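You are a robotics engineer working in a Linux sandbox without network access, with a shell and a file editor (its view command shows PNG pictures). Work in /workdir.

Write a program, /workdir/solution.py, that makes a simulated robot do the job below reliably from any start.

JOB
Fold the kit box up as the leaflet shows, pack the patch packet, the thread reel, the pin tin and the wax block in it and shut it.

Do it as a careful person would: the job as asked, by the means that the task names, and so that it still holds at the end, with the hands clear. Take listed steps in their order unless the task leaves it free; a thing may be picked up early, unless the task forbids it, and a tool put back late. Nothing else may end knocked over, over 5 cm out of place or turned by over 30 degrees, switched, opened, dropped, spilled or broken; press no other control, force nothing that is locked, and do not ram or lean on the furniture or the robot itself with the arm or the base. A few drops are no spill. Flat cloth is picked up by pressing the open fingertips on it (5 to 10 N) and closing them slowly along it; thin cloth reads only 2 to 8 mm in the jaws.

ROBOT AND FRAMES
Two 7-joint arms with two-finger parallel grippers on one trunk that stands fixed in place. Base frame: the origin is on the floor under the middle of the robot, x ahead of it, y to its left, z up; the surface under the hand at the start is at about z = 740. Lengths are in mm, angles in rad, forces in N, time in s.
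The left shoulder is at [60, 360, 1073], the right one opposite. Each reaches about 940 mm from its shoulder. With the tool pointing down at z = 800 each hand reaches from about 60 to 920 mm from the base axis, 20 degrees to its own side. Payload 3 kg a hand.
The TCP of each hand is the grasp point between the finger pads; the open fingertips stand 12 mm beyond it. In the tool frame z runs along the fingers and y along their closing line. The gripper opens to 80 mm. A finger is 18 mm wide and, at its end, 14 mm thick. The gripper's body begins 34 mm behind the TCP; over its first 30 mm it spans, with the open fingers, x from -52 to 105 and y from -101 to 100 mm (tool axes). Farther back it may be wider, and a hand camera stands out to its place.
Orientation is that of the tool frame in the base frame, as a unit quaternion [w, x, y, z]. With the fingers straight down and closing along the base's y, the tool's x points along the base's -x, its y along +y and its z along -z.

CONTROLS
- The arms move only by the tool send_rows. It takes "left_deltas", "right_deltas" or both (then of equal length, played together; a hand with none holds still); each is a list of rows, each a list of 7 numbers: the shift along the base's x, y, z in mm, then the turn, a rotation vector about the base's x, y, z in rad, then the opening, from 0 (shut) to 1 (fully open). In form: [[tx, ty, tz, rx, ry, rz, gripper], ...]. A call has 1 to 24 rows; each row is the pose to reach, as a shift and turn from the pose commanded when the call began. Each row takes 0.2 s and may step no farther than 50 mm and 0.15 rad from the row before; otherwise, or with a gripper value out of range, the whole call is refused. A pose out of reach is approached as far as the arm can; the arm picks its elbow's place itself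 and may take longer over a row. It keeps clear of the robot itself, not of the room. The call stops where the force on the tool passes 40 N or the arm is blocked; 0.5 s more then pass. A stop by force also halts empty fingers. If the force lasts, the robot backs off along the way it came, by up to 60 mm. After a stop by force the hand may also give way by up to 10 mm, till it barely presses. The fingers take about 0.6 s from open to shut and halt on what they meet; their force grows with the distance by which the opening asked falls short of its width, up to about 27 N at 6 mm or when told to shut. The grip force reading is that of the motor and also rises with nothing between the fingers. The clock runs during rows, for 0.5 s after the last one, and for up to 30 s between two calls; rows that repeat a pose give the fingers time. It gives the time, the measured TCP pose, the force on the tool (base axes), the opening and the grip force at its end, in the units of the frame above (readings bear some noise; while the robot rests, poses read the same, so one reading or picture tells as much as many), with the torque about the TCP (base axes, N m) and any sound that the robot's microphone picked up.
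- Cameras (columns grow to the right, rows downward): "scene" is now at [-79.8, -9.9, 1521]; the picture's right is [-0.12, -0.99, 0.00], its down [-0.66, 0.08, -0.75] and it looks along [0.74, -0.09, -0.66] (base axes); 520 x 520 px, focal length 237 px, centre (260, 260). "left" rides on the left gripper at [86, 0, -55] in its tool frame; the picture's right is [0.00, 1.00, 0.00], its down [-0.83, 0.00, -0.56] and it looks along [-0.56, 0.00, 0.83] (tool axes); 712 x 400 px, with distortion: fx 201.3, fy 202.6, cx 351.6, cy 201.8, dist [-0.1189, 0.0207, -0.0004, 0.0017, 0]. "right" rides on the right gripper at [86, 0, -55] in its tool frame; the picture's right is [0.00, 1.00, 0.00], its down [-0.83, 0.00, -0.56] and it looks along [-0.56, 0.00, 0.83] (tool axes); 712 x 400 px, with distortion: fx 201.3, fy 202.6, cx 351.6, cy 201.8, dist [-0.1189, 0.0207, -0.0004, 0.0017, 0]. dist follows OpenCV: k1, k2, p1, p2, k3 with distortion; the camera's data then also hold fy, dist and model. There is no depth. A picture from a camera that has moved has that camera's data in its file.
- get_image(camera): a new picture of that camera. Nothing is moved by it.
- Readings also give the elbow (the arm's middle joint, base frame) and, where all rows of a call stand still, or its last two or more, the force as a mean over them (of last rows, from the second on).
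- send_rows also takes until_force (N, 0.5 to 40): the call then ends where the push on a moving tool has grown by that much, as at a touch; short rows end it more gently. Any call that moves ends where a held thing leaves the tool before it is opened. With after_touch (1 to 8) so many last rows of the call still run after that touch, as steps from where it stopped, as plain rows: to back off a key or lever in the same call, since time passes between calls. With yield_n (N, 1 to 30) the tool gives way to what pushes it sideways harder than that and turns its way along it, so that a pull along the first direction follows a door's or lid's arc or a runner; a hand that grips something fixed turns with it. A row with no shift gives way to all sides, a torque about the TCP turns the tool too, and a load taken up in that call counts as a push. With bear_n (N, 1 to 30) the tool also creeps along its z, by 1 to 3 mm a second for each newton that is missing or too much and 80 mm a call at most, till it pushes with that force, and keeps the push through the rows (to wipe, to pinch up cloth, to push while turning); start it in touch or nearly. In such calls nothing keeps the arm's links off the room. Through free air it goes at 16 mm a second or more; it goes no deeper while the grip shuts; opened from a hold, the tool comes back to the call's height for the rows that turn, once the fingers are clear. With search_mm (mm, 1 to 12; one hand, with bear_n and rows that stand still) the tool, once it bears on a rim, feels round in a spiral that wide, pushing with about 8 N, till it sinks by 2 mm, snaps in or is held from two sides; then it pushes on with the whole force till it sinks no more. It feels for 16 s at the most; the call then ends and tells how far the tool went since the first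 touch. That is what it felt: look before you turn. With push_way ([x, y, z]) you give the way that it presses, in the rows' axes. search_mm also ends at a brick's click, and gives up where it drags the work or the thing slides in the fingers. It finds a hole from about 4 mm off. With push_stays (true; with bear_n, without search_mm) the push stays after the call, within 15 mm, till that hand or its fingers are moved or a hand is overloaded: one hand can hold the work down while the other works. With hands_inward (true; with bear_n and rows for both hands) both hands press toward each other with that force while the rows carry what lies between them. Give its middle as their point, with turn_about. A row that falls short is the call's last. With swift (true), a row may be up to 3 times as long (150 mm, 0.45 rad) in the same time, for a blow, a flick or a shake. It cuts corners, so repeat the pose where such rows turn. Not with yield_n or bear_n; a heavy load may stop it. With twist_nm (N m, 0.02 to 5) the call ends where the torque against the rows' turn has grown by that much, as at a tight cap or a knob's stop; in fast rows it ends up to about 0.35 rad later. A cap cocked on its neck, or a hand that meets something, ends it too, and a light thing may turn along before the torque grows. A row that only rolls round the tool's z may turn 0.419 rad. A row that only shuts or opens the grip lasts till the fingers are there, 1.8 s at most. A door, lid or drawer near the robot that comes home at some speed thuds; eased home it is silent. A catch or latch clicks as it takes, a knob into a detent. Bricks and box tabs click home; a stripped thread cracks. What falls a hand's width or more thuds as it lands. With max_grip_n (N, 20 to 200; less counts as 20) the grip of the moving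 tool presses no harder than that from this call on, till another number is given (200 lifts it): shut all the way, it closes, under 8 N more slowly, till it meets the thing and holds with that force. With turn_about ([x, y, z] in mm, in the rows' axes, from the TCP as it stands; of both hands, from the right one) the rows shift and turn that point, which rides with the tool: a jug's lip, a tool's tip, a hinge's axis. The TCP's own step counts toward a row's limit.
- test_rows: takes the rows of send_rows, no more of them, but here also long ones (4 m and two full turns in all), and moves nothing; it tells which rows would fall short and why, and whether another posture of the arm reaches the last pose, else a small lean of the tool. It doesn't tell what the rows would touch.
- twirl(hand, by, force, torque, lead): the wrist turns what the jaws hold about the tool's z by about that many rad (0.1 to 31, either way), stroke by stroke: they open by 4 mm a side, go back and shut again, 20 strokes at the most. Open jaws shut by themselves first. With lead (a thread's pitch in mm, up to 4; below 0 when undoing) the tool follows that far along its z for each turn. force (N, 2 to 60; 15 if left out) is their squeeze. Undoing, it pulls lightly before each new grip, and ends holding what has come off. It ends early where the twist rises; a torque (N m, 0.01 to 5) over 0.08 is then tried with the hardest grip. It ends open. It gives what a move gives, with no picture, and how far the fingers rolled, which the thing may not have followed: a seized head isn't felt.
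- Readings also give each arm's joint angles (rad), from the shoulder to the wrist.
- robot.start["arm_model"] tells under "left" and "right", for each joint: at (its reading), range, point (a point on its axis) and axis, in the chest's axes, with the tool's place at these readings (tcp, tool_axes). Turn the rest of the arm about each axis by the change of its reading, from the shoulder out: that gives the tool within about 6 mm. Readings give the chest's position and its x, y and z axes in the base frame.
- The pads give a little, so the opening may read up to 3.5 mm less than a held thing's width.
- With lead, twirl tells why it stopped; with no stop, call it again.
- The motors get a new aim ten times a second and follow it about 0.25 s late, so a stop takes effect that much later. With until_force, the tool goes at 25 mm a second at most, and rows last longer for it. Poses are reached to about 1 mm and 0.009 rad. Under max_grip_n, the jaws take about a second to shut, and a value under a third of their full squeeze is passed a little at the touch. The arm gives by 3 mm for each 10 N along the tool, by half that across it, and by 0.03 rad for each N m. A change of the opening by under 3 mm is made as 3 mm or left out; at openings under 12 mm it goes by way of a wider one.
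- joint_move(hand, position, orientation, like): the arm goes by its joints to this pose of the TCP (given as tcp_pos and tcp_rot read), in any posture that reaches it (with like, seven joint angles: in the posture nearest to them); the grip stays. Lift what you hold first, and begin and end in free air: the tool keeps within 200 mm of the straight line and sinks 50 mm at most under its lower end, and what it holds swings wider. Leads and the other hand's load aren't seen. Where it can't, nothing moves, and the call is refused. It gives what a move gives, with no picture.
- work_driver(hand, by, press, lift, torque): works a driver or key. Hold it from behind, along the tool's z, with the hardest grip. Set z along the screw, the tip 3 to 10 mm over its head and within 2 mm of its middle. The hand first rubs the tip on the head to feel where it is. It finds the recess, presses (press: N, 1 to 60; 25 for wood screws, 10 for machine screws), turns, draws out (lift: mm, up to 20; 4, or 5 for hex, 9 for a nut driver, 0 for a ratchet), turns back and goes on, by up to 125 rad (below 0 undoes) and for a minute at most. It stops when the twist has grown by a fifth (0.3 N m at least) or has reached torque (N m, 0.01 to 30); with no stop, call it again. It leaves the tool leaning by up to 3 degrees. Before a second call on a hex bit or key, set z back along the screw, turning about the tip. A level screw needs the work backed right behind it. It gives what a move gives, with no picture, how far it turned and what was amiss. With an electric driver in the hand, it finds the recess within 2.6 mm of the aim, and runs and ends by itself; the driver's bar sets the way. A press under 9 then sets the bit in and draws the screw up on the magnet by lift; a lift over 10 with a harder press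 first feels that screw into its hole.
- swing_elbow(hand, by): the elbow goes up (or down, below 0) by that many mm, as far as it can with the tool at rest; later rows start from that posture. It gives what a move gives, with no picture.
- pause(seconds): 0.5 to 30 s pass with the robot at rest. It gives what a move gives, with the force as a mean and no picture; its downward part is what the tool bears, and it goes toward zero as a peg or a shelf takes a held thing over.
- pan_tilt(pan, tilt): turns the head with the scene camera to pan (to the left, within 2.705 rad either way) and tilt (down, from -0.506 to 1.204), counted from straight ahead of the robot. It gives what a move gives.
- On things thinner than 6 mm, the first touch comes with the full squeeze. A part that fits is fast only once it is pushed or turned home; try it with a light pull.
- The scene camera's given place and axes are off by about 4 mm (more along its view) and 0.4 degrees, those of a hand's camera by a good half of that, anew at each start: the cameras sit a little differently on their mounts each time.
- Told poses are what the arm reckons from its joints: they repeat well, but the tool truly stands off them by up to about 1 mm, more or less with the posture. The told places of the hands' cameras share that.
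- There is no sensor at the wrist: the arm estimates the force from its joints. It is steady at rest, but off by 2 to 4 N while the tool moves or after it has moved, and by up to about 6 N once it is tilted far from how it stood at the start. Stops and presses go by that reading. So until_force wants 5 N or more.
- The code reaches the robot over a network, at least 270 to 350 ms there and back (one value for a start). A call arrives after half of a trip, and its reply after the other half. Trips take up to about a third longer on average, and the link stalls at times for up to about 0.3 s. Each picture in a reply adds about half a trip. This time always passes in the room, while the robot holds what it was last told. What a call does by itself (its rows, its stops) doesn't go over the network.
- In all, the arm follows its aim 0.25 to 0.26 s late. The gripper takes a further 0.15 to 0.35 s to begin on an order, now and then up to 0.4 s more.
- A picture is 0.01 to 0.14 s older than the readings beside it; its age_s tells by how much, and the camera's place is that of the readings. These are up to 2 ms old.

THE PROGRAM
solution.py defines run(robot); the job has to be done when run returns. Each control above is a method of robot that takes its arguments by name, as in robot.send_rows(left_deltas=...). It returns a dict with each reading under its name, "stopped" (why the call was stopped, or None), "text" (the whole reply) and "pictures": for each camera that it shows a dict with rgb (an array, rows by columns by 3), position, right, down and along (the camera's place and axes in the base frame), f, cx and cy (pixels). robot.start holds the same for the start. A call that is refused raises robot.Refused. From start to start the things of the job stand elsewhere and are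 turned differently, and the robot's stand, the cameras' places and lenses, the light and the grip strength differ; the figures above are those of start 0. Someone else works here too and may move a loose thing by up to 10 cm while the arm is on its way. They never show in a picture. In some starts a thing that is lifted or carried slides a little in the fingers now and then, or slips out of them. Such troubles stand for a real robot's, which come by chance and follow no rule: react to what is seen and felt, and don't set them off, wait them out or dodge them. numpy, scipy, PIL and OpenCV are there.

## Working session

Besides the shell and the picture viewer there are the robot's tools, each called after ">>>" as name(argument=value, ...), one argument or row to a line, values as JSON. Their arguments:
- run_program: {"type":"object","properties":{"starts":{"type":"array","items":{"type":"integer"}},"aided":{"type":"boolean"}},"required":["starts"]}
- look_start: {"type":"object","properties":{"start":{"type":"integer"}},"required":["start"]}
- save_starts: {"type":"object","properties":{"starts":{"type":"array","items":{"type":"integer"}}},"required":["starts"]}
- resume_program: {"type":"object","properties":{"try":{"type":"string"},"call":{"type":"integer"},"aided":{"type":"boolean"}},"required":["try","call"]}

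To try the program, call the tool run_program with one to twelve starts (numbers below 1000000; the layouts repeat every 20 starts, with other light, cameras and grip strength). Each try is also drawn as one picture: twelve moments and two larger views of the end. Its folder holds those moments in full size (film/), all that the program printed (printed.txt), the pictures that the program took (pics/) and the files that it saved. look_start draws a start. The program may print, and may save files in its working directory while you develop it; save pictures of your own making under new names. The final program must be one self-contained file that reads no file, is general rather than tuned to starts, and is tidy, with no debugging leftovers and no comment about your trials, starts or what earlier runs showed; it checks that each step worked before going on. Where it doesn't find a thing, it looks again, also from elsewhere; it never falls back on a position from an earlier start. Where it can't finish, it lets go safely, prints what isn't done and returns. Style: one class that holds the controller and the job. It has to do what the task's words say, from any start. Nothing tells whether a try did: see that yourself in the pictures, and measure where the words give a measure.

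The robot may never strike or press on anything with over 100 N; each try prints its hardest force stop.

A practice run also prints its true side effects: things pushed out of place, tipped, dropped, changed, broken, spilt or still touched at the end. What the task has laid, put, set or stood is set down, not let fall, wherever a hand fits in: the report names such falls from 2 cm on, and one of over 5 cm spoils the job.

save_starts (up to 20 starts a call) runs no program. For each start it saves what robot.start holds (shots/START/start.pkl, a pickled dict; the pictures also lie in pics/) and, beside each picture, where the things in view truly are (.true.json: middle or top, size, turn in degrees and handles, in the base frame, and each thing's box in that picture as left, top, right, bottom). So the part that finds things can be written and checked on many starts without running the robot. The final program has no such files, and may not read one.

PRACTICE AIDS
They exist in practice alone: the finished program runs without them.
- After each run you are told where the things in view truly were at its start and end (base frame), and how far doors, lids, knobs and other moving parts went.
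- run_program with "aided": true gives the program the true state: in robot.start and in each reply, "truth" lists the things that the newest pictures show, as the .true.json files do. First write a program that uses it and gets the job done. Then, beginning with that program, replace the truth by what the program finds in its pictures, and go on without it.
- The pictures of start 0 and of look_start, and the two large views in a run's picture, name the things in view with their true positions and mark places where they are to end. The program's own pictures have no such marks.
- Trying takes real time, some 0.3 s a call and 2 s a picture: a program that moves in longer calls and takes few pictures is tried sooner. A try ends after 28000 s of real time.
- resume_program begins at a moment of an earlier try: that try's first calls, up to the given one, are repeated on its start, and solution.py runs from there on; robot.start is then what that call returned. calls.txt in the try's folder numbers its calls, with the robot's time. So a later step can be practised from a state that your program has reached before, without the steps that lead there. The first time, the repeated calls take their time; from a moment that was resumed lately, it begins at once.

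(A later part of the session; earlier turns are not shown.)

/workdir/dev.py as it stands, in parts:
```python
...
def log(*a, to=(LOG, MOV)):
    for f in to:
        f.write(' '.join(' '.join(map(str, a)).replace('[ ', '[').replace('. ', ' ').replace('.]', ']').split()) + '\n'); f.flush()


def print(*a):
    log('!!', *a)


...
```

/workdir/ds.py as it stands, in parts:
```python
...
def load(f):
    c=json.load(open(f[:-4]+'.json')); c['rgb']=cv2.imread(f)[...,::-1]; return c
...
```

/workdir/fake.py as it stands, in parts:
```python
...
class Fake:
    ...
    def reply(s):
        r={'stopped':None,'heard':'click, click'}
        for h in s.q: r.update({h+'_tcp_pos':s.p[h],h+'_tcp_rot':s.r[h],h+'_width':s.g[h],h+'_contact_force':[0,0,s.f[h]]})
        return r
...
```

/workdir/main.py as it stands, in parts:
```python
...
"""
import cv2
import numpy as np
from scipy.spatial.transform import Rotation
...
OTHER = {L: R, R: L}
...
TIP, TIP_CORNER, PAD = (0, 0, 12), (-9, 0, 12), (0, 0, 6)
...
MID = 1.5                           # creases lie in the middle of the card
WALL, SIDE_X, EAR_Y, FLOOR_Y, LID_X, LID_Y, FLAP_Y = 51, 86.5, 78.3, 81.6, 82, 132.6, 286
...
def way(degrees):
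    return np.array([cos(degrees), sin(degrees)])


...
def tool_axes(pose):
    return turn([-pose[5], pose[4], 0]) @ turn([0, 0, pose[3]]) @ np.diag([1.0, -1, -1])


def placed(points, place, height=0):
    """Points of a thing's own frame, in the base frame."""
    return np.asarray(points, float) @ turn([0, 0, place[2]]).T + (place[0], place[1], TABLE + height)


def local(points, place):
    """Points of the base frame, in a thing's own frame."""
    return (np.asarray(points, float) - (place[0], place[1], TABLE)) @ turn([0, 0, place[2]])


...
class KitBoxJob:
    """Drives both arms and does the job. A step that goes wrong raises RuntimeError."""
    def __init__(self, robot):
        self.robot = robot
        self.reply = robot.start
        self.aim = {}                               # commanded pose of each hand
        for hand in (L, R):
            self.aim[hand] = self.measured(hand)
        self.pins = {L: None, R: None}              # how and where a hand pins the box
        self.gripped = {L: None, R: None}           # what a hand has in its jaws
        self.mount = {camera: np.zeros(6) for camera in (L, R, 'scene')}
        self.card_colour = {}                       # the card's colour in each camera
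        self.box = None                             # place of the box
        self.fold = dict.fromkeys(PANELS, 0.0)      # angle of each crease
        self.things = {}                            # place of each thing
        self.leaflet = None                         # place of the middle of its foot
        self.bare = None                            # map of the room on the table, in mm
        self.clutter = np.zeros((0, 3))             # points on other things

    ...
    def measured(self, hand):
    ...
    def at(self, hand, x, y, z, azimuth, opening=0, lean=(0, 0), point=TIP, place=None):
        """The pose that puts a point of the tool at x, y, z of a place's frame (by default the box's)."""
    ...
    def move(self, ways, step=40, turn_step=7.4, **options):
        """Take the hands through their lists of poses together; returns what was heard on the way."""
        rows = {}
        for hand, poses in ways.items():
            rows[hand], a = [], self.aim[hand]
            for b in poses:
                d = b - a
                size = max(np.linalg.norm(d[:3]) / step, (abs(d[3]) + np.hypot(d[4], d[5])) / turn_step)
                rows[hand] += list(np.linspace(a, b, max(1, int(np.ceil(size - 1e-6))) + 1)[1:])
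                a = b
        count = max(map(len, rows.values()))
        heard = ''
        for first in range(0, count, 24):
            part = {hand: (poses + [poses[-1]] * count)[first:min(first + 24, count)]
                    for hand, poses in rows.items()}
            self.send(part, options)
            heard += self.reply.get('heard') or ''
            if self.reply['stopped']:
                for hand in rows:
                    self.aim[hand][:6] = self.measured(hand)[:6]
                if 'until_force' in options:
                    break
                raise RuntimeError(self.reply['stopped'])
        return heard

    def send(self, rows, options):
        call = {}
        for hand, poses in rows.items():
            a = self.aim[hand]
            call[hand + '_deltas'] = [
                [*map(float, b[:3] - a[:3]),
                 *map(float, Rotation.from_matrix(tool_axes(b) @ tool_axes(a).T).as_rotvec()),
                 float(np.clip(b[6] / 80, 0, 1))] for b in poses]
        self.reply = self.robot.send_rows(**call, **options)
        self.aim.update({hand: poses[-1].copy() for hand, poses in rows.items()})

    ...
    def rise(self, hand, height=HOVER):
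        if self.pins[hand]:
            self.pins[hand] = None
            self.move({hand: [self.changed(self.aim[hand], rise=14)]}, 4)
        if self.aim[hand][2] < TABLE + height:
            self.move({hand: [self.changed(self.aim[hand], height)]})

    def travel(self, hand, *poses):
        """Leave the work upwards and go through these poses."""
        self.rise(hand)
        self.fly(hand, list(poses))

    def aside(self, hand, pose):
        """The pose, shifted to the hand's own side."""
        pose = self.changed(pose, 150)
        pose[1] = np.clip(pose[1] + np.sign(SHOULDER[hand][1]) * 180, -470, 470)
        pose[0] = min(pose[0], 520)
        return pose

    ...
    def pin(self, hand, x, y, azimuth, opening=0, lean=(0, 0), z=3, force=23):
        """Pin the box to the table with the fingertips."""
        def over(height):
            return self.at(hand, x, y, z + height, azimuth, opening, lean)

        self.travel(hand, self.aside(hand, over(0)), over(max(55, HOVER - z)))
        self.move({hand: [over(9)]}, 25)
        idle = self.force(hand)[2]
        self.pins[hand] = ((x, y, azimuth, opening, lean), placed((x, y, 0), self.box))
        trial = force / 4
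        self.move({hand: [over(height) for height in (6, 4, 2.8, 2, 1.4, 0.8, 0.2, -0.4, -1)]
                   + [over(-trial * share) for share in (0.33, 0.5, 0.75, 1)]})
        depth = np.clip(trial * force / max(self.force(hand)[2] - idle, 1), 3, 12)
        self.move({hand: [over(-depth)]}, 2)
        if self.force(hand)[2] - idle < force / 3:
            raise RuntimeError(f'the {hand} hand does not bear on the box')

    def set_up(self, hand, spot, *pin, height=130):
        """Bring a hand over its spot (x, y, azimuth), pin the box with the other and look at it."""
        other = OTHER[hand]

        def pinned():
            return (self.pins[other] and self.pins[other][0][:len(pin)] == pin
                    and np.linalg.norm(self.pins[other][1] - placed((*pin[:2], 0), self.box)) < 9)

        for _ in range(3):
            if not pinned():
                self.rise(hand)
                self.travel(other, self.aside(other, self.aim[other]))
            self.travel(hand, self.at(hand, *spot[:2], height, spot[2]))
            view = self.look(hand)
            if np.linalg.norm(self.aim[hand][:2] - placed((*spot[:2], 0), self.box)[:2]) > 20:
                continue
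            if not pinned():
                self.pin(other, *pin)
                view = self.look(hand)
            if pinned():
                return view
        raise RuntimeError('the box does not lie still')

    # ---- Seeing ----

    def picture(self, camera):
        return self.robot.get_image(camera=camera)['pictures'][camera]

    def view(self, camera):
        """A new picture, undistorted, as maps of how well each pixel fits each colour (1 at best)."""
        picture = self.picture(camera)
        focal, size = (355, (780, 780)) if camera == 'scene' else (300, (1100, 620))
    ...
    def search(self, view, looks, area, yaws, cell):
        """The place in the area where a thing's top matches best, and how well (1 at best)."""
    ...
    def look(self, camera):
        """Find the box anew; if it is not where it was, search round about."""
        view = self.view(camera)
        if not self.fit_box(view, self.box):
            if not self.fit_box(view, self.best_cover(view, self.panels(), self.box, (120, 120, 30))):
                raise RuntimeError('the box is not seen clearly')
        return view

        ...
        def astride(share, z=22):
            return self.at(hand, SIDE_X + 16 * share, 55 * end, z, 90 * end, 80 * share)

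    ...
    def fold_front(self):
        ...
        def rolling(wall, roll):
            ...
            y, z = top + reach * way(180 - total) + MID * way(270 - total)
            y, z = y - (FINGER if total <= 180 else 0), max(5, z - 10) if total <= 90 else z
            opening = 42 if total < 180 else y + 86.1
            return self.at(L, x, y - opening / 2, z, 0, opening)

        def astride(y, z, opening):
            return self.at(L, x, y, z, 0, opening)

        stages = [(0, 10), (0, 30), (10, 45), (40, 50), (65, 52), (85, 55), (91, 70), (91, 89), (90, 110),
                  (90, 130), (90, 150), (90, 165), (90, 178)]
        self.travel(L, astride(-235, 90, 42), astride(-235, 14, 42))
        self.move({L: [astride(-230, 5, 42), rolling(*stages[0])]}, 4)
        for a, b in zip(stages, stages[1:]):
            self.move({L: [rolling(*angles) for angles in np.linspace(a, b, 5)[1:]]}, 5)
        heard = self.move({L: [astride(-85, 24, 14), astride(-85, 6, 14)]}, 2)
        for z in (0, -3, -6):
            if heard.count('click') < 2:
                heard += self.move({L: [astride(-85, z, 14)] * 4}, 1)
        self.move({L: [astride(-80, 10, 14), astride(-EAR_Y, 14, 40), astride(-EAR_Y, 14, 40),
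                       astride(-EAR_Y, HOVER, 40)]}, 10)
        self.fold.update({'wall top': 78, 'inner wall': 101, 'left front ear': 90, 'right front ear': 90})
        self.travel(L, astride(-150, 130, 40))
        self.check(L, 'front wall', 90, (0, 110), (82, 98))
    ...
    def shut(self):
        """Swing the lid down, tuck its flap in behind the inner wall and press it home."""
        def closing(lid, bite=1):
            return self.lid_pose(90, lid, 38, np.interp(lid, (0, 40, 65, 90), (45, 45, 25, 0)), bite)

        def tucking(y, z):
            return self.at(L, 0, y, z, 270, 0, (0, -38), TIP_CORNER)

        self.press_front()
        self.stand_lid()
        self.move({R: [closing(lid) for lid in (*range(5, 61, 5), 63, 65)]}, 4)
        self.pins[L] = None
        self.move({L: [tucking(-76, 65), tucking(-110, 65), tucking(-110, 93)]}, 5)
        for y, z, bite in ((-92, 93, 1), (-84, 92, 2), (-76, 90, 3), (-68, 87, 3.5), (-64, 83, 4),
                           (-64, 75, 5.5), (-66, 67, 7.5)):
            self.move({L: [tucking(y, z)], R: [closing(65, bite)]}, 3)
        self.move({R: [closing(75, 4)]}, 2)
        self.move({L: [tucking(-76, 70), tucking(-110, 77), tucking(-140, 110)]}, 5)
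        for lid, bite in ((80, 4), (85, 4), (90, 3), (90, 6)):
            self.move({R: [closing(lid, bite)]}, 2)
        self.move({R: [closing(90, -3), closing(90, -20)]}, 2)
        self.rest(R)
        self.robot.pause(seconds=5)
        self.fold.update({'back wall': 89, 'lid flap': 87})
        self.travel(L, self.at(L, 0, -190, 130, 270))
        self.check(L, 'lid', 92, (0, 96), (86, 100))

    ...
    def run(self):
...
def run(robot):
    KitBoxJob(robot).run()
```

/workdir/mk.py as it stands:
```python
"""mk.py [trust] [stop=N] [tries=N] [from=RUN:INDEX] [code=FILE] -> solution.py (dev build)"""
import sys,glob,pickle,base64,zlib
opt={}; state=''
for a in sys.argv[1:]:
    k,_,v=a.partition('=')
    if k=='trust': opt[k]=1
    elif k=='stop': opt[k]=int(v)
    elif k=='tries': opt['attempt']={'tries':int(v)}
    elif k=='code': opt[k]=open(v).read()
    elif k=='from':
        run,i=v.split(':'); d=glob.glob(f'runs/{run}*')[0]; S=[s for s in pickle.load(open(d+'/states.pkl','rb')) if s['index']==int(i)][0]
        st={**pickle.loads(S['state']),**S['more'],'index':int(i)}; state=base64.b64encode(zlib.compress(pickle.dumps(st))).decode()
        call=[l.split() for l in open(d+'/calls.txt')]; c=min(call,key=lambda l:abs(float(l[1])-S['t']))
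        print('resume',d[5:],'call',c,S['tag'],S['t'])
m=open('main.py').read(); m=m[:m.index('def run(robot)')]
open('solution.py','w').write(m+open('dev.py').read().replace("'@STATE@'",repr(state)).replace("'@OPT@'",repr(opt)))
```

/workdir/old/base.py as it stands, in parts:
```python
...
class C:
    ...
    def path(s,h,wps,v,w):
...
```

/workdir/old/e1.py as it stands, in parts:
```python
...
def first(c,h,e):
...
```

```bash
cd /workdir && sed -n '291p' runs/040*/moves.txt | cut -c200-; sed -n '293,330p' runs/040*/moves.txt | cut -c1-250 | sed 's/<<module>:1//; s/r\[-5[^|]*|/|/; s/LBE-3.//; s/RBE-3.//' | head -32; echo; tail -42 runs/029*/log.txt | grep -v "^ *$" | cut -c1-130 | sed 's/LBE=-34//; s/RBE=-43//; s/box\[514.0, -149.0\] y179.0 t0.0//' | awk '{printf "%s%s", $0, (/^ +#/ ? "\n" : "")}' | sed 's/  */ /g'
```

```text
mmanded pose is now the measured one | [504 -132 179] FW90 IW124 WT48 RFE90 LBE-38 LFE90 RS90 LS90
498.8 let_go:1191 l[22.6 -73.9 31.2] e[-0.7 0.6 0.1] F[1 0 -4] w15.0 | [505 -130 178] FW90 IW125 WT45 RFE90  BW5 LFE90 RS90 LS90
500.8 let_go:1193 l[21.4 -71.4 130.1] e[-0.8 -0 0.1] F[1 1 -4] w13.9 | [504 -127 178]  IW77 LS92 WT24 RFE88 FW52 LFE89
502.7 let_go:1191 | [504 -127 178]  IW77 LS92 WT24 RFE88 FW52 LFE89
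504.1 let_go:1193 | [504 -127 178] IW77 WT24 RFE88 FW52  LFE89 RS91 LS92
506.0 set_up:337<fold_front:1062 r[-27.7 281.3 157.7] e[-1.7 -1.9 7.7] F[-2 1 2] w79.7 | [504 -127 178] IW77 WT24 RFE88 FW52 LFE89 RS91 LS92
507.1 set_up:337<fold_front:1062 r[-25.4 282.2 150.3] e[0.4 -1.1 0.3] F[-1 1 2] w79.7 | [504 -127 178] IW77 WT24 RFE88 FW52 LFE89 RS91 LS92
509.5 set_up:338<fold_front:1062 l[ 22.9 -209.6 130.6] e[-1.1 1.1 0.6] F[0 1 -2] w0.0 | [504 -127 178] WT24 IW77 FW52 RFE88 LFE89
p42 box [-1.3 0.6 0.1] 0.55
512.3 pin:314<set_up:343 | [504 -127 178]  LS92 WT24 IW77 FW52 RFE88 
514.0 pin:315<set_up:343 | [504 -127 178]  LS92 WT24 IW77  FW52 RS91
517.4 pin:319<set_up:343 | [504 -127 178]  LS92 WT24 IW77  FW52 RS91
518.7 pin:322<set_up:343 | [504 -127 178]  LS92 WT24 IW77  FW52 RS91
p43 box [-1.3 0.6 0.1] 0.30 NOFIT
521.8 fold_front:1080 l[ 16.8 -234.5 14.4] e[-1.3 0.5 0.4] F[-1 1 -1] w41.7 | [504 -127 178]  LS92 WT24 FW52 IW77  RFE88
523.9 fold_front:1081 l[ 17.5 -221.5 5.2] e[-0.6 0.5 0.2] F[-1 -0 -2] w41.7 | [504 -127 178]  LS92 WT24 FW52 IW77 RFE88 
525.5 fold_front:1083 l[ 18.1 -216.1 16 ] e[-0.9 0.4 -0.2] F[-0 -1 -3] w41.7 | [505 -127 178]  LS92 WT24 FW52 IW77 RFE88 LFE89
528.0 fold_front:1083 l[ 18.3 -200.2 42.6] e[-0.8 -0 -0.2] F[2 -1 -2] w41.7 | [505 -126 178]  WT24 LS92 IW77 FW52 RFE88 LFE89
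531.2 fold_front:1083 l[ 18.1 -158 79.2] e[-0.9 0.7 0.5] F[0 -3 -3] w41.7 | [505 -126 178]  WT24 IW77 FW52 LS92 RFE88 LFE89
533.8 fold_front:1083 l[ 18.5 -120.7 89.1] e[-0.5 0.1 -0 ] F[-0 -3 -3] w41.7 | [505 -126 178]  IW77 WT24 FW52 RFE88 LS92 LFE89
536.2 fold_front:1083 l[17.8 -88.6 84 ] e[-1.3 0.3 -0.1] F[0 -3 -3] w41.7 | [505 -126 178] IW77  WT24 FW52 RFE88 LS92 LFE89
537.9 fold_front:1083 l[18.5 -74.4 71.2] e[-0.6 0.4 -0.3] F[-1 -1 -2] w41.7 | [505 -126 178] IW77  WT24 FW52 RFE88 LFE89 LS92 RS91
540.3 fold_front:1083 l[17.8 -67.5 58.7] e[-1.2 0.3 0.4] F[-0 -2 -1] w34.9 | [505 -126 178] IW83  WT26 FW56 RFE88 LFE89 LS92 RS90
542.0 fold_front:1083 l[18 -67.5 52.4] e[-1 0.6 3.6] F[1 -2 6] w34.9 | [505 -126 178] IW93 WT29  FW55 RFE88 LFE89 LS92 RS90
543.7 fold_front:1083 l[18 -68.2 51.8] e[-1 1.4 12.2] F[7 -5 27] w32.5 | [505 -126 178] IW93 WT29  FW55 RFE90 LFE89 LS92 RS91
545.2 fold_front:1083 l[17.6 -71 52.5] e[-1.4 2.8 20.5] F[1 -1 3] w24.8 r[-54.8 93.3 3.3] e[-2 -1.1 8.4] F[-1 2 3] w79.7 stopped in row 4 (left hand): the force on the tool passed its limit at 52 N (the readings are from after the stop); t
!! fold_front : stopped in row 4 (left hand): the force on the tool passed its limit at 52 N (the readings are from after the stop); the commanded pose is now the measured one
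547.1 let_go:1191 l[17.5 -71.3 71.1] e[-0.1 -0.4 -1.4] F[-0 -1 -2] w25.0 | [505 -127 178] IW77  WT25 FW52 RFE88 LFE89 LS92 RS91
548.4 let_go:1193 l[17 -72 128.7] e[-0.6 -1.1 -1.3] F[1 1 -3] w25.0 | [505 -127 178]  IW77 LS92 WT25 RFE88 FW52 LFE89
550.2 let_go:1191 | [505 -127 178]  IW77 LS92 WT25 RFE88 FW52 LFE89
551.7 let_go:1193 | [505 -127 178] IW77 WT25 RFE88 FW52  LFE89 RS91 LS92
553.6 set_up:337<fold_front:1062 r[-25.4 274.7 157.3] e[-0.7 -0.8 7.3] F[-2 0 1] w79.7 | [505 -127 178] IW77 WT25 RFE88 FW52 LFE89 RS91 LS92
554.7 set_up:337<fold_front:1062 r[-24.8 275.5 149.9] e[-0.2 -0.1 -0.1] F[-1 1 1] w79.7 | [505 -127 178] IW77 WT25 RFE88 FW52 LFE89 RS91 LS92

 # 13 lift box[514.0, -150.0] y179.0 t0 IW=49 WT=19 LS=92 RFE=86 LFE=86
 r tcp[-53.4 95.8 15.4] e[0.6 0.8 8.7] F[ 0.7 4.7 23. ] w=79.6 gf=0.1 rel l tcp[ 16.9 -218.4 101.1] e[-1.1 0.6 1.1] F[ 1.8 -0.7 -2.9] w=0.0 gf=31.3 # 14 rel box[514.0, -150.0] y179.0 t0 LS=92 IW=21 WT=5 RFE=86
(0, 30) l tcp[ 17.3 -216.7 29.4] e[-0.7 -0.2 1.2] F[ 0.9 -2.3 -3. ] w=41.5 gf=0.0 # 15 (0, 30) box[514.0, -150.0] y179.0 t0 IW=23 WT=7 LS=92 FW=2 RFE=86 LFE=86
(10, 45) l tcp[ 17.4 -200.9 55.8] e[-0.6 0.3 1. ] F[ 1.9 -2.6 -3.6] w=41.5 gf=0.0 # 16 (10, 45) box[514.0, -150.0] y179.0 t0 IW=34 WT=12 LS=92 FW=11 RFE=86 LFE=86
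(40, 50) l tcp[ 17.4 -159.6 91.7] e[-0.6 0.1 1. ] F[ 1.2 -4.7 -2.2] w=41.3 gf=0.1 # 17 (40, 50) box[514.0, -150.0] y179.0 t0 IW=40 WT=15 FW=39 LS=90 RFE=87 LFE=87
(65, 52) l tcp[ 17.4 -121.7 102.7] e[-0.6 0. 1.6] F[ 1.2 -5.3 0.7] w=41.5 gf=0.0 # 18 (65, 52) box[514.0, -150.0] y179.0 t0 IW=40 WT=15 FW=64 RFE=88 LS=90 LFE=88
(85, 55) l tcp[ 17.4 -89.7 97.9] e[-0.6 0.2 1.8] F[ 0.9 -3.3 1.6] w=41.5 gf=0.2 # 19 (85, 55) box[514.0, -150.0] y179.0 t0 IW=41 WT=15 FW=84 RFE=89 LS=90 LFE=89
(91, 70) l tcp[ 17.1 -75.7 85.8] e[-0.9 0.1 2.3] F[ 1.9 -1.7 1.9] w=41.5 gf=0.1 # 20 (91, 70) box[514.0, -150.0] y179.0 t0 IW=50 WT=19 FW=90 RFE=90 LFE=90 LS=90 RS=90
(91, 89) l tcp[ 17.3 -68.9 72. ] e[-0.7 -0.2 1.7] F[ 1.7 -3. 2.3] w=34.2 gf=0.1 # 21 (91, 89) box[514.0, -150.0] y179.0 t0 WT=23 IW=66 FW=90 RFE=90 LFE=90 LS=90 RS=90
(90, 110) l tcp[ 17.1 -68.9 63.8] e[-0.9 0.2 3. ] F[ 0.9 -1.6 3.1] w=34.3 gf=0.0 # 22 (90, 110) box[514.0, -150.0] y179.0 t0 WT=24 IW=82 FW=90 RFE=90 LFE=90 LS=90 RS=90
(90, 130) l tcp[ 16.6 -69.8 55. ] e[-1.4 0.8 3.4] F[0.9 0.3 3.5] w=31.5 gf=0.2 # 23 (90, 130) box[514.0, -150.0] y179.0 t0 WT=24 IW=99 FW=90 RFE=90 LFE=90 LS=90 RS=90
(90, 150) l tcp[ 16.4 -72.8 47.3] e[-1.6 0.7 3.3] F[ 2.5 -0.1 3.6] w=24.0 gf=1.2 # 24 (90, 150) box[514.0, -150.0] y179.0 t0 IW=122 WT=22 FW=88 RFE=90 LFE=90 LS=90 RS=90
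(90, 165) l tcp[ 16.3 -74.8 42.9] e[-1.7 1.6 3.1] F[0.5 2.7 3.3] w=19.2 gf=1.5 # 25 (90, 165) box[514.0, -149.0] y179.0 t0 IW=134 WT=21 FW=90 RFE=90 LFE=90 LS=90 RS=90
(90, 178) l tcp[ 16.5 -75.7 42.2] e[-1.5 3.6 4.6] F[0.6 5.2 5.6] w=15.1 gf=13.5 # 26 (90, 178) box[514.0, -149.0] y179.0 t0 IW=134 WT=27 FW=90 RFE=90 LFE=90 LS=90 RS=90
down23 l tcp[ 16.5 -77.5 40.7] e[-1.5 4. 5.7] F[-0.3 5.9 6.4] w=11.4 gf=39.6 # 27 down23 box[514.0, -149.0] y179.0 t0 IW=130 WT=39 FW=91 RFE=90 LFE=90 LS=90 RS=90
down20 l tcp[ 16.8 -77.8 35.9] e[-1.2 3.7 3.9] F[0.2 5.2 4.6] w=14.5 gf=3.0 # 28 down20 box[514.0, -149.0] y179.0 t0 IW=127 FW=91 WT=44 RFE=90 LFE=90 LS=90 RS=90
down17 l tcp[ 16.8 -78.1 33.1] e[-1.2 3.4 4.1] F[1.6 4.7 4.4] w=14.5 gf=3.1 # 29 down17 box[514.0, -149.0] y179.0 t0 IW=127 FW=91 WT=45 RFE=90 LFE=90 LS=91 RS=91
down14 l tcp[ 16.9 -78.5 29.8] e[-1.1 3. 3.8] F[1.7 4.5 3.7] w=14.3 gf=3.1 # 30 down14 box[514.0, -149.0] y179.0 t0 IW=126 FW=91 WT=47 RFE=90 LFE=90 LS=91 RS=91
 # 31 pic left box[514.0, -149.0] y179.0 t0 IW=126 FW=91 WT=47 RFE=90 LFE=90 LS=91 RS=91
squeeze l tcp[ 16.7 -79.3 29. ] e[-1.3 -1. 1. ] F[ 1.4 -3.3 -0.6] w=8.8 gf=40.0 # 32 squeeze box[514.0, -149.0] y179.0 t0 IW=123 FW=91 WT=56 RFE=90 LFE=90 LS=91 RS=91
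rel l tcp[ 17.9 -78.2 113.2] e[-0.1 0.1 1.2] F[-0.3 -0. -3.3] w=40.1 gf=0.2 # 33 rel box[514.0, -149.0] y179.0 t0 IW=77 WT=28 RFE=88 FW=52 LS=91 LFE=88
 # 34 pic left box[514.0, -149.0] y179.0 t0 IW=77 WT=28 RFE=88 FW=52 LS=91 LFE=88
```

```bash
cd /workdir && cat runs/030*/log.txt | cut -c1-150 | sed 's/LBE=-34//; s/RBE=-43//; s/box\[514.0, -149.0\] y179.0 t0.0//' | awk '{printf "%s%s", $0, (/^ +#/ ? "\n" : "")}' | sed 's/  */ /g'; sed -n '/^def run/,$p' runs/030*/solution.py; sed -n '/^def run/,$p' runs/029*/solution.py
```

```text
down12 l tcp[ 16.8 -80.6 28.6] e[-1.2 4.4 4.6] F[0.5 7.6 3.5] w=14.6 gf=4.2 # 0 down12 box[514.0, -149.0] y179.0 t0 FW=91 IW=124 WT=52 RFE=90 LFE=90 LS=91 RS=91
down9 l tcp[ 16.5 -81.5 24.8] e[-1.5 3.5 3.8] F[0.6 5.5 2.6] w=14.5 gf=3.1 # 1 down9 box[514.0, -149.0] y179.0 t0 FW=91 IW=122 WT=56 RFE=90 LFE=90 LS=91 RS=91
down6 l tcp[ 16.9 -81.7 22.5] e[-1.1 3.3 4.5] F[1.9 5. 4.9] w=14.3 gf=2.6 # 2 down6 box[514.0, -149.0] y179.0 t0 FW=91 IW=121 WT=58 RFE=90 LFE=90 LS=91 RS=91
down3 l tcp[ 16.8 -81.6 22.4] e[-1.2 3.4 7.4] F[3.2 3.7 9.7] w=14.3 gf=1.5 # 3 down3 box[514.0, -149.0] y179.0 t0 FW=90 IW=120 WT=59 RFE=90 LFE=90 LS=91 RS=91
down0 l tcp[ 16.9 -81.5 21.4] e[-1.1 3.5 9.4] F[ 5. 1.6 15. ] w=13.8 gf=0.8 # 4 down0 box[514.0, -149.0] y179.0 t0 FW=90 IW=109 WT=70 RFE=90 LFE=90 LS=91 RS=91
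down-2 l tcp[ 16.9 -81.2 20.2] e[-1.1 3.8 10.2] F[ 5.9 0.6 17.9] w=13.8 gf=0.3 EXTRA {'heard': 'click, click'} # 5 down-2 box[514.0, -149.0] y179.0 t0 FW=90 IW=99 WT=80 RFE=90 LFE=90 LS=91 RS=91
 # 6 pic left box[514.0, -149.0] y179.0 t0 FW=90 IW=99 WT=80 RFE=90 LFE=90 LS=91 RS=91
squeeze l tcp[ 17.1 -79.4 20.3] e[-0.9 -1.1 8.3] F[ 8.1 -10.3 15.4] w=9.4 gf=39.5 # 7 squeeze box[514.0, -149.0] y179.0 t0 FW=90 IW=100 WT=81 RFE=90 LFE=90 LS=91 RS=91
rel l tcp[ 17.3 -77.8 113.2] e[-0.7 0.5 1.2] F[ 0.8 0. -2. ] w=40.3 gf=0.1 # 8 rel box[514.0, -149.0] y179.0 t0 WT=79 IW=100 FW=90 RFE=90 LS=91 LFE=90
 # 9 pic left box[514.0, -149.0] y179.0 t0 WT=79 IW=100 FW=90 RFE=90 LS=91 LFE=90
def run(robot):
    c=C(robot); c.frame(); h='left'; X=18
    c.cmd[h]=c.at(h,X,-81.5,14,0,14)
    for z in (12,9,6,3,0,-2):
        c.move(**{h:[c.at(h,X,-85,z,0,14)]*3},v=1.5,tag=f'down{z}')
    c.pic(h)
    c.move(**{h:[c.at(h,X,-78.3,0,0,0)]*4},v=3,tag='squeeze')
    c.move(**{h:[c.at(h,X,-78.3,9,0,0)]+[c.at(h,X,-78.3,9,0,14)]*3+[c.at(h,X,-78.3,9,0,40)]*2+[c.at(h,X,-78.3,100,0,40)]},v=10,tag='rel')
    c.pic('left')
def run(robot):
    c=C(robot); c.pic('left'); c.frame(); h='left'
    rehold(c,'right',0,165,0,80,z=40)
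    ear(c,h,-1,-1,162); 
    ear(c,h,1,-1,162); c.pic('left')
    c.move(left=[c.at('left',0,-220,120,270),c.at('left',18,-220,120,360)])
    rehold(c,'right',-55,95,180,80,z=90); c.pic('left'); c.frame()
    front(c,'left','right')
    c.pic('left')
```

```bash
cd /workdir && python3 - <<'E'
s=open('main.py').read()
a=s.index("        count = max(map(len, rows.values()))"); b=s.index("    def send(self")
s=s[:a]+'''        count, done, heard = max(map(len, rows.values())), 0, ''
        rows = {hand: (poses + [poses[-1]] * count)[:count] for hand, poses in rows.items()}
        while done < count:
            aims = dict(self.aim)
            self.send({hand: poses[done:done + 24] for hand, poses in rows.items()}, options)
            heard += self.reply.get('heard') or ''
            stop = self.reply['stopped']
            if not stop:
                done += 24
                continue
            self.aim = {hand: np.array([*self.measured(hand)[:6], self.aim[hand][6]]) for hand in (L, R)}
            if 'held thing left' in stop and not any(self.gripped.values()):
                # Card that slides on between the fingers is no mishap.
                done += min(int(re.search(r'row (\\d+)', stop)[1]), count - done - 1)
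                rows = {hand: rows.get(hand, [aims[hand]] * count) for hand in (L, R)}
            elif 'until_force' in options and 'held thing left' not in stop:
                break
            else:
                raise RuntimeError(stop)
        return heard

'''+s[b:]
s=s.replace("import cv2\n","import re\n\nimport cv2\n")
a=s.index("    def set_up(self"); b=s.index("    # ---- Seeing ----")
s=s[:a]+'''    def set_up(self, hand, spot, *pin):
        """Bring a hand over its spot (x, y, azimuth), pin the box with the other and look at it."""
        other = OTHER[hand]
        for _ in range(3):
            self.rise(hand)
            self.travel(other, self.aside(other, self.aim[other]))
            self.travel(hand, self.at(hand, *spot[:2], 130, spot[2]))
            before = self.box
            self.look(hand)
            if np.abs(self.box - before).max() < 15:
                before = self.box
                self.pin(other, *pin)
                view = self.look(hand)
                if np.abs(self.box - before).max() < 8:
                    return view
        raise RuntimeError('the box does not lie still')

'''+s[b:]
s=s.replace("        self.pins[hand] = ((x, y, azimuth, opening, lean), placed((x, y, 0), self.box))\n","        self.pins[hand] = True\n")
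s=s.replace("self.pins = {L: None, R: None}              # how and where a hand pins the box","self.pins = {L: False, R: False}            # whether a hand pins the box")
s=s.replace("self.pins[hand] = None","self.pins[hand] = False").replace("self.pins[L] = None","self.pins[L] = False")
old=s[s.index("        stages = [(0, 10), (0, 30)"):s.index("        heard = self.move({L: [astride(-85, 24, 14)")]
new='''        def righting(wall, opening, lean, rise=0):
            y, z = (-FLOOR_Y, MID + rise) + 40 * way(180 - wall) + 4.5 * way(270 - wall)
            return self.at(L, x, y, z, 0, opening, (0, -lean), (0, opening / 2, TIP[2]))

        stages = [(0, 10), (0, 30), (10, 45), (40, 50), (65, 52), (85, 55), (91, 70), (91, 89), (90, 110),
                  (90, 130), (90, 150), (90, 165), (90, 178)]
        if self.fold['front wall'] < 30:
            self.travel(L, astride(-235, 90, 42), astride(-235, 14, 42))
            self.move({L: [astride(-230, 5, 42), rolling(*stages[0])]}, 4)
        else:
            # A wall that has sprung back is stood up with the outer finger first.
            stages = stages[9:]
            self.travel(L, righting(25, 80, 28, 90), righting(25, 80, 28))
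            self.move({L: [righting(wall, 80, 28) for wall in range(30, 94, 7)]
                       + [righting(93, opening, 28) for opening in (70, 60, 50, 42, 42)]}, 5)
            self.move({L: [rolling(*stages[0])]}, 3, 3)
        self.fold.update({'front wall': 52, 'wall top': 25, 'inner wall': 77})
        for a, b in zip(stages, stages[1:]):
            self.move({L: [rolling(*angles) for angles in np.linspace(a, b, 5)[1:]]}, 5)
'''
s=s.replace(old,new)
open('main.py','w').write(s)
E
python3 - <<'E'
import sys; sys.path.insert(0,'/workdir')
from main import *
j=KitBoxJob.__new__(KitBoxJob); j.box=np.array([500,-135,180.])
p=j.at(L,18,-86,42,0,80,(0,-28),(0,40,12))
for s in (1,-1): print(s,local(p[:3]+tool_axes(p)@(0,s*40,12),j.box).round())
E
python3 - <<'E'
import pickle
S=pickle.load(open('/workdir/runs/040_start10/states.pkl','rb')); print([(s['index'],round(s['t'])) for s in S]); print(pickle.loads(S[10]['state'])['fold'])
E
```

```text
1 [ 18. -86.  42.]
-1 [ 18. -15.  80.]
[(0, 0), (1, 5), (2, 18), (3, 38), (4, 109), (5, 205), (6, 288), (7, 346), (8, 392), (9, 423), (10, 598), (11, 607)]
{'floor': 0.0, 'front wall': 0.0, 'wall top': 0.0, 'inner wall': 23.1, 'back wall': 0.0, 'lid': 0.0, 'lid flap': 0.0, 'left side': 90, 'left front ear': 83.9, 'left back ear': -36, 'left lid wing': 0.0, 'right side': 90, 'right front ear': 85.5, 'right back ear': -36, 'right lid wing': 0.0}
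```

```bash
cd /workdir && cat > c1.py <<'E'
job.aim={h:job.measured(h) for h in (L,R)}
job.pins={L:False,R:False}
job.box=np.array([504.,-127,178])
job.fold.update({'front wall': 52, 'wall top': 25, 'inner wall': 77})
job.run()
E
python3 mk.py trust from=040:9 code=c1.py; awk '$2>502 && $2<506' runs/040*/calls.txt
cat > G <<'E'
#!/bin/bash
# G [run] : log ; G run from to : moves between patterns
d=$(ls -d /workdir/runs/${1}* | tail -1)
if [ -z "$2" ]; then cut -c1-200 $d/log.txt | sed 's/<<module>:1//; s/ (the readings are from after the stop)//; s/; the commanded pose is now the measured one//' | awk '{printf "%s%s", (/^#|^!!|Trace|File|Error/ ? "\n" : " ; "), $0}'; echo
else sed -n "/$2/,/${3:-zzzz}/p" $d/moves.txt | sed 's/<<module>:1//; s/ (the readings are from after the stop)//; s/; the commanded pose is now the measured one//; s/\[ /[/g; s/ \]/]/g' | python3 -c "
import sys,re
last={}; lb=None
for l in sys.stdin:
    l=l.rstrip()
    if ' | ' in l or l.endswith('|'):
        a,b=l.rsplit('|',1); m=re.match(r' *(\[.*?\])(.*)',b); box,rest=(m[1],m[2]) if m else ('',b); o=[]
        if box!=lb: o.append(box); lb=box
        for k,v in re.findall(r'([A-Z]+)(-?\d+)',rest):
            if k not in last or abs(last[k]-int(v))>1: o.append(k+v); last[k]=int(v)
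        a=re.sub(r'(?<=\d)\.\d(?=[ \]])','',a) if '${R:-}' else a
        a=re.sub(r'<\w+:\d+','',a)
        l=a+'| '+' '.join(o)
    print(l[:220])
"; fi
E
chmod +x G
```

```text
resume 040_start10 call ['191', '423.4', 's', 'send_rows'] fold_front  423.4
228 502.7 s send_rows
229 504.1 s send_rows
```

>>> resume_program(
  try="040_start10",
  call=229,
  aided=true,
)

```text
start 10: the program ran to its end; ended at 807 s after 146 calls; force stops 0; side effects: none; picture: runs/041_start10/film.png
truly, at the start (base frame, mm): kit box middle [600.0, -53.0, 741.0], turned 161.0 degrees; patch packet middle [672.0, 293.0, 750.0], turned 21.0 degrees; kit box inside top [599.0, -55.0, 743.0], turned 161.0 degrees; thread reel middle [442.0, 164.0, 754.0], turned -60.0 degrees; pin tin middle [540.0, 354.0, 749.0], turned -16.0 degrees; wax block middle [595.0, 202.0, 749.0], turned -26.0 degrees; kit box left back ear middle [671.0, -191.0, 741.0], turned to 0.0 degrees (shut 90.0, open 0.0); kit box back wall middle [565.0, -155.0, 741.0], turned to -0.0 degrees (shut 90.0, open 0.0); kit box left lid wing middle [627.0, -287.0, 741.0], turned to 0.0 degrees (shut 90.0, open 0.0); kit box left side middle [706.0, -90.0, 741.0], turned to 0.0 degrees (shut 90.0, open 0.0); kit box lid middle [532.0, -251.0, 741.0], turned to 0.0 degrees (shut 90.0, open 0.0); kit box right front ear middle [529.0, 85.0, 741.0], turned to -0.0 degrees (shut 90.0, open 0.0); kit box right back ear middle [459.0, -118.0, 741.0], turned to 0.0 degrees (shut 90.0, open 0.0); box leaflet middle [894.0, -45.0, 873.0], turned -88.0 degrees; kit box right lid wing middle [435.0, -221.0, 741.0], turned to 0.0 degrees (shut 90.0, open 0.0); kit box left front ear middle [741.0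, 12.0, 741.0], turned to -0.0 degrees (shut 90.0, open 0.0)
truly, at the end (base frame, mm): kit box middle [479.0, 44.0, 742.0], turned -180.0 degrees; patch packet middle [672.0, 293.0, 750.0], turned 21.0 degrees; kit box inside top [479.0, 43.0, 743.0], turned -180.0 degrees; thread reel middle [441.0, 219.0, 754.0], turned -60.0 degrees; pin tin middle [540.0, 354.0, 749.0], turned -16.0 degrees; wax block middle [681.0, 178.0, 749.0], turned -31.0 degrees; folded teal t-shirt middle [444.0, 586.0, 791.0], turned -90.0 degrees; folded teal t-shirt middle [446.0, 592.0, 771.0], turned -89.0 degrees; folded teal t-shirt middle [434.0, 586.0, 750.0], turned -91.0 degrees; kit box lid flap middle [481.0, -262.0, 742.0], turned to 0.0 degrees (shut 90.0, open 0.0); cone dish middle [528.0, -558.0, 745.0], turned -90.0 degrees; felt pad middle [618.0, -558.0, 746.0], turned -90.0 degrees; cone dish middle [508.0, -643.0, 745.0], turned -90.0 degrees; kit box right lid wing middle [379.0, -169.0, 742.0], turned to 0.1 degrees (shut 90.0, open 0.0); kit box lid middle [480.0, -165.0, 742.0], turned to -0.0 degrees (shut 90.0, open 0.0); kit box wall top middle [478.0, 123.0, 793.0], turned to 85.0 degrees (shut 90.0, open 0.0)
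truly, parts that move: kit box left back ear turns from 90 (shut) to 0 (open) degrees: 0 at the start, -68.1 to 172 on the way, 91.2 at the end; kit box back wall turns from 90 (shut) to 0 (open) degrees: -0 at the start, -0.2 to 5.3 on the way, 0 at the end; kit box left lid wing turns from 90 (shut) to 0 (open) degrees: 0 at the start, 0 to 1.4 on the way, 1.3 at the end; kit box left side turns from 90 (shut) to 0 (open) degrees: 0 at the start, 0 to 157.6 on the way, 88.9 at the end; kit box lid turns from 90 (shut) to 0 (open) degrees: 0 at the start, 0 to 0 on the way, -0 at the end; kit box right front ear turns from 90 (shut) to 0 (open) degrees: -0 at the start, -68.2 to 163.1 on the way, 89.7 at the end; kit box right back ear turns from 90 (shut) to 0 (open) degrees: 0 at the start, -68.1 to 172 on the way, 91.9 at the end; kit box right lid wing turns from 90 (shut) to 0 (open) degrees: 0 at the start, 0 to 0.1 on the way, 0.1 at the end
```

```bash
cd /workdir; ./G
```

```text
#9 t=504 fold_front ; off fold_front:1102<<module>:5 left [-0.6 -3.8 12.1 -0 -0.6 0 ] ; off fold_front:1102<<module>:5 left [-0.5 -3.9 15.1 -0 -0.6 0.2] ; p2 box [-1.9 -1.5 0.2] 0.36 NOFIT ; p2 front wall seen 53 true 52.3
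!! fold_front : the front wall stands at 52 degrees ; off fold_front:1102<<module>:5 left [-0.9 -4.2 12.3 0.1 -0.6 0.5] ; off fold_front:1102<<module>:5 left [-0.8 -4.7 13.3 0.1 -0.6 0.5] ; 593.4 fold_front:1102<<module>:5 click, click ; p5 front wall seen 88 true 89.5 ; [506 -124 177] LBE-39 LS92 WT87 FW90 IW92 RFE90 LFE90
#10 t=598 draw_box_on ; [481 44 -180] WT85 IW94 FW90 RFE90 LFE90 RS91 LS92 RBE-38 LBE-39
#11 t=626 fold_ear right 1 ; p8 box [-1.2 2.5 0.4] 0.68 ; p9 box [-1.6 2.6 0.6] 0.68 ; p10 box [-2.4 1.6 0.2] 0.93 ; p10 right back ear seen 91 true 91.9 ; [479 45 -179] RBE92 RS89 LBE-39 LS92 WT85
#12 t=667 fold_ear left 1 ; p11 box [-2.2 0.9 0.1] 0.98 ; p12 box [-2.1 0.9 0.1] 0.98 ; p13 left back ear seen 91 true 91.2 ; [479 45 -179] LBE91 RBE92 LS89 RS89 WT85
#13 t=706 fold_wing left ; off lift_edge:901<fold_wing:1126 left [5.5 0.3 14.3 -0.2 0.2 -0.1] ; off lift_edge:906<fold_wing:1126 left [37.5 0.7 -22.8 -0.2 0.2 -0.1] ; off lift_edge:908<fold_wing:1126 left [28.7 0.9 -22.1 -0.3 0.2 0.3] ; off lift_edge:909<fold_wing:1126 left [29 1.8 -22.8 -0.2 0.1 0.1] ; off lift_edge:909<fold_wing:1126 left [29.5 0.9 -22.4 -0.2 0.1 0.1] ; p16 left lid wing seen 13 true 1.3
!! fold_wing left: the left lid wing stands at 1 degrees
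!! fold_wing left: the left hand falls short of its aim ; off lift_edge:900<fold_wing:1126 left [-0 -0.1 14.9 0.3 -0 0.2] ; off lift_edge:900<fold_wing:1126 left [-0.2 -0.2 14.9 0.1 -0 0.2] ; off lift_edge:900<fold_wing:1126 left [0.2 -0.7 13.6 0.1 -0 0.2]
!! fold_wing left: the left hand falls short of its aim ; [479 44 -180] LBE91 LS89 RBE92 RS89
#14 t=800 rest right
#15 t=802 rest left
!! Not done: fold the left wing, fold the right wing, fold the flap, fold the back wall, pack the patch packet, pack the thread reel, pack the pin tin, pack the wax block, shut the lid
```

```bash
cd /workdir; R=1 ./G 041 '#9 ' '#10 ' | grep -v "^p[0-9]* box" | sed 's/ r\[-5[^|]*|/ |/' | grep -E "fold_front:(108[5-9]|109|110)|seen|!!" 
```

```text
520 fold_front:1092 l[18 -86 33] e[1 -0 0] F[1 -0 -3] w80 | 
524 fold_front:1093<<module>:5 l[19 -67 51] e[0 -0 -0] F[-1 0 -4] w51 | [505 -126 178] FW81
527 fold_front:1095<<module>:5 l[19 -71 41] e[0 -0 1] F[1 -1 1] w32 | IW98 WT31 FW85
529 fold_front:1098<<module>:5 l[19 -73 32] e[0 0 0] F[-0 2 2] w23 | IW113 WT36 FW88 RFE90
530 fold_front:1098<<module>:5 l[19 -75 29] e[0 1 1] F[-0 3 1] w21 | IW121
533 fold_front:1098<<module>:5 l[19 -77 27] e[0 2 1] F[-2 5 -0] w13 | IW128 FW91 WT42
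536 fold_front:1099<<module>:5 l[20 -80 10] e[0 3 4] F[-1 6 5] w13 | [505 -124 177] IW123 WT55
538 fold_front:1102<<module>:5 l[20 -79 9] e[0 3 9] F[2 3 18] w13 | IW110 WT69
541 fold_front:1102<<module>:5 l[20 -79 9] e[0 3 12] F[3 3 24] w13 | 
543 fold_front:1102<<module>:5 l[20 -79 9] e[0 3 15] F[5 1 32] w13 | 
546 fold_front:1103<<module>:5 l[20 -76 105] e[0 -0 0] F[0 -1 -3] w39 | IW77 WT39 RFE88 FW52
548 fold_front:1106 l[20 -148 129] e[0 0 -0] F[2 -0 -3] w39 | 
p2 front wall seen 53 true 52.3
!! fold_front : the front wall stands at 52 degrees
570 fold_front:1092 l[19 -86 33] e[0 -0 0] F[0 2 -3] w80 | 
574 fold_front:1093<<module>:5 l[19 -67 51] e[0 -0 0] F[-1 0 -3] w47 | FW83
576 fold_front:1095<<module>:5 l[19 -72 40] e[0 0 1] F[-1 -1 -0] w31 | WT43 IW88 FW85
578 fold_front:1098<<module>:5 l[20 -74 33] e[0 0 1] F[-2 0 2] w24 | WT49 IW100 FW87 RFE90
580 fold_front:1098<<module>:5 l[19 -77 28] e[0 0 0] F[-3 4 -3] w18 | IW114 WT52 FW89
583 fold_front:1098<<module>:5 l[20 -80 26] e[0 0 1] F[-1 6 -2] w13 | [506 -125 177] IW122 WT55
586 fold_front:1099<<module>:5 l[20 -81 10] e[0 3 4] F[-2 12 4] w14 | [506 -124 177] IW119 WT60
589 fold_front:1102<<module>:5 l[20 -81 9] e[0 4 9] F[1 7 16] w13 | IW111 WT68
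591 fold_front:1102<<module>:5 l[20 -81 9] e[0 4 12] F[4 5 23] w13 | WT71
593 fold_front:1102<<module>:5 l[20 -80 7] e[0 4 13] F[4 5 26] w12 | IW91 WT89
597 fold_front:1103<<module>:5 l[20 -78 105] e[0 -0 0] F[0 0 -3] w40 | WT87
598 fold_front:1106 l[21 -150 130] e[0 0 0] F[1 2 -2] w40 | 
p5 front wall seen 88 true 89.5
```

```bash
cd /workdir && R=1 ./G 041 '#13 ' '!! fold_wing' ; grep -n "def wing" -A22 old/ops.py old/dev037.py | head -60; for r in 031 033; do sed -n '/^def run/,$p' runs/$r*/solution.py; done
```

```text
#13 t=706 fold_wing left
708 set_up:339 r[1 303 11] e[0 -0 0] F[0 1 -1] w79 | [479 45 -179] LBE91 RBE92 LS89 RS89 WT85
710 set_up:339 r[2 304 105] e[0 0 0] F[-3 -1 1] w79 | 
712 set_up:339 r[4 482 150] e[-0 -1 0] F[0 -1 -1] w79 | IW94
714 set_up:340 l[-149 200 130] e[-0 -0 0] F[0 -1 -1] w0 | 
p14 box [-0.3 -0.6 -0.4] 1.00
720 pin:322 r[32 289 104] e[0 0 -0] F[-1 2 2] w0 | 
722 pin:323 r[32 289 11] e[0 0 -0] F[-1 2 2] w0 | 
725 pin:327 r[31 288 3] e[-0 0 6] F[1 1 21] w0 | 
726 pin:330 r[31 288 3] e[-0 0 7] F[1 1 24] w0 | 
p15 box [-0.3 -0.7 -0.4] 0.99
729 lift_edge:900 l[-149 201 22] e[0 0 8] F[2 -0 -1] w0 r[31 288 3] e[-0 0 7] F[2 1 24] w0 | LFE90
731 lift_edge:900 l[-149 201 14] e[0 -0 0] F[1 1 -0] w0 r[31 288 3] e[-0 0 7] F[1 1 24] w0 | 
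732 lift_edge:901 l[-149 201 13] e[-5 -0 14] F[-0 1 -0] w0 r[31 288 3] e[-0 0 7] F[1 1 24] w0 | 
734 lift_edge:906 l[-149 201 13] e[-37 -0 -22] F[0 1 -0] w0 r[31 288 3] e[1 0 7] F[1 1 24] w0 | 
736 lift_edge:908 l[-189 201 14] e[-28 -0 -22] F[2 2 -0] w0 r[32 288 3] e[-0 0 7] F[-4 -0 23] w0 | 
737 lift_edge:909 l[-190 200 82] e[-29 -1 -22] F[2 1 -2] w0 r[32 288 3] e[-0 0 7] F[-3 0 24] w0 | 
739 lift_edge:909 l[-178 201 107] e[-29 -0 -22] F[0 1 -2] w0 r[32 288 3] e[-0 0 7] F[-4 -0 23] w0 | 
740 lift_edge:909 l[-148 200 130] e[-0 -0 0] F[2 1 -2] w0 r[32 288 3] e[-0 0 7] F[-3 0 24] w0 | 
p16 box [-1.6 0.5 0.2] 0.71
p16 left lid wing seen 13 true 1.3
!! fold_wing left: the left lid wing stands at 1 degrees
def run(robot):
    c=C(robot); c.frame(); L,R='left','right'
    letgo(c,R,130); c.move(right=[c.at(R,-55,200,150,180,80),c.at(R,0,200,150,90,80)])
    c.move(left=[c.at(L,0,-78.3,80,0,40),c.at(L,0,-78.3,22,0,40)],v=20); c.move(left=[c.at(L,0,-78.3,22,0,0)]*3,tag='pinch')
    carry(c,L,0,-78.3,22,0,480,45,180,g=40); c.pic(L); c.frame()
    c.move(right=[c.at(R,0,305,100,90,80)]); hold(c,R,0,305,90,80,(0,8),force=18)
    for s in (1,-1): ear(c,L,s,1,165,flip=180); c.pic(L)
    for s in (-1,1):
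        letgo(c,R,90); c.move(right=[c.at(R,0,380,90,90,0)]); c.move(left=[c.at(L,s*151,200,100,270)]); c.move(right=[c.at(R,-30*s,380,90,90+90*s,0),c.at(R,-30*s,288,60,90+90*s,0)]); c.pic(L); c.frame()
        hold(c,R,-30*s,288,90+90*s,0,(-12 if s>0 else 4,0))
        lift(c,L,R,(s,0),82,43,(0,200),270)
    letgo(c,R,90); c.move(right=[c.at(R,0,308,90,90,80)]); hold(c,R,0,308,90,80,(0,10)); c.pic(L); c.frame()
    bend2(c,L,(1,0),82,43,(0,202),270,176,15,lean=(0,-10))
    bend2(c,L,(-1,0),82,43,(0,202),270,176,0,lean=(0,-10))
    letgo(c,R,100); c.move(right=[c.at(R,-40,360,100,180)],left=[c.at(L,20,165,100,270,0)]); c.pic(R); c.frame()
    hold(c,L,20,165,270,0,(0,-15))
    lift(c,R,L,(0,1),286,42,(-30,0),180)
    letgo(c,L,90); c.move(left=[c.at(L,0,130,90,270,80)],right=[c.at(R,0,360,100,90)]); hold(c,L,0,130,270,80,(0,-8)); c.pic(R); c.frame()
    bend2(c,R,(0,1),286,42,(0,0),90,176,15,half=9)
    c.pic(R)
def run(robot):
    c=C(robot); c.frame(); L,R='left','right'
    if type(robot).__name__=='Fake': c.move(left=[c.at(L,20,165,3,270,0,(0,-15))])
    c.move(right=[c.at(R,0,360,100,90)]); c.pic(R); c.frame()
    bend2(c,R,(0,1),286,42,(0,0),90,176,15,half=9,lean=(0,10))
    c.pic(R)
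    letgo(c,L,100); c.pic(L)
```

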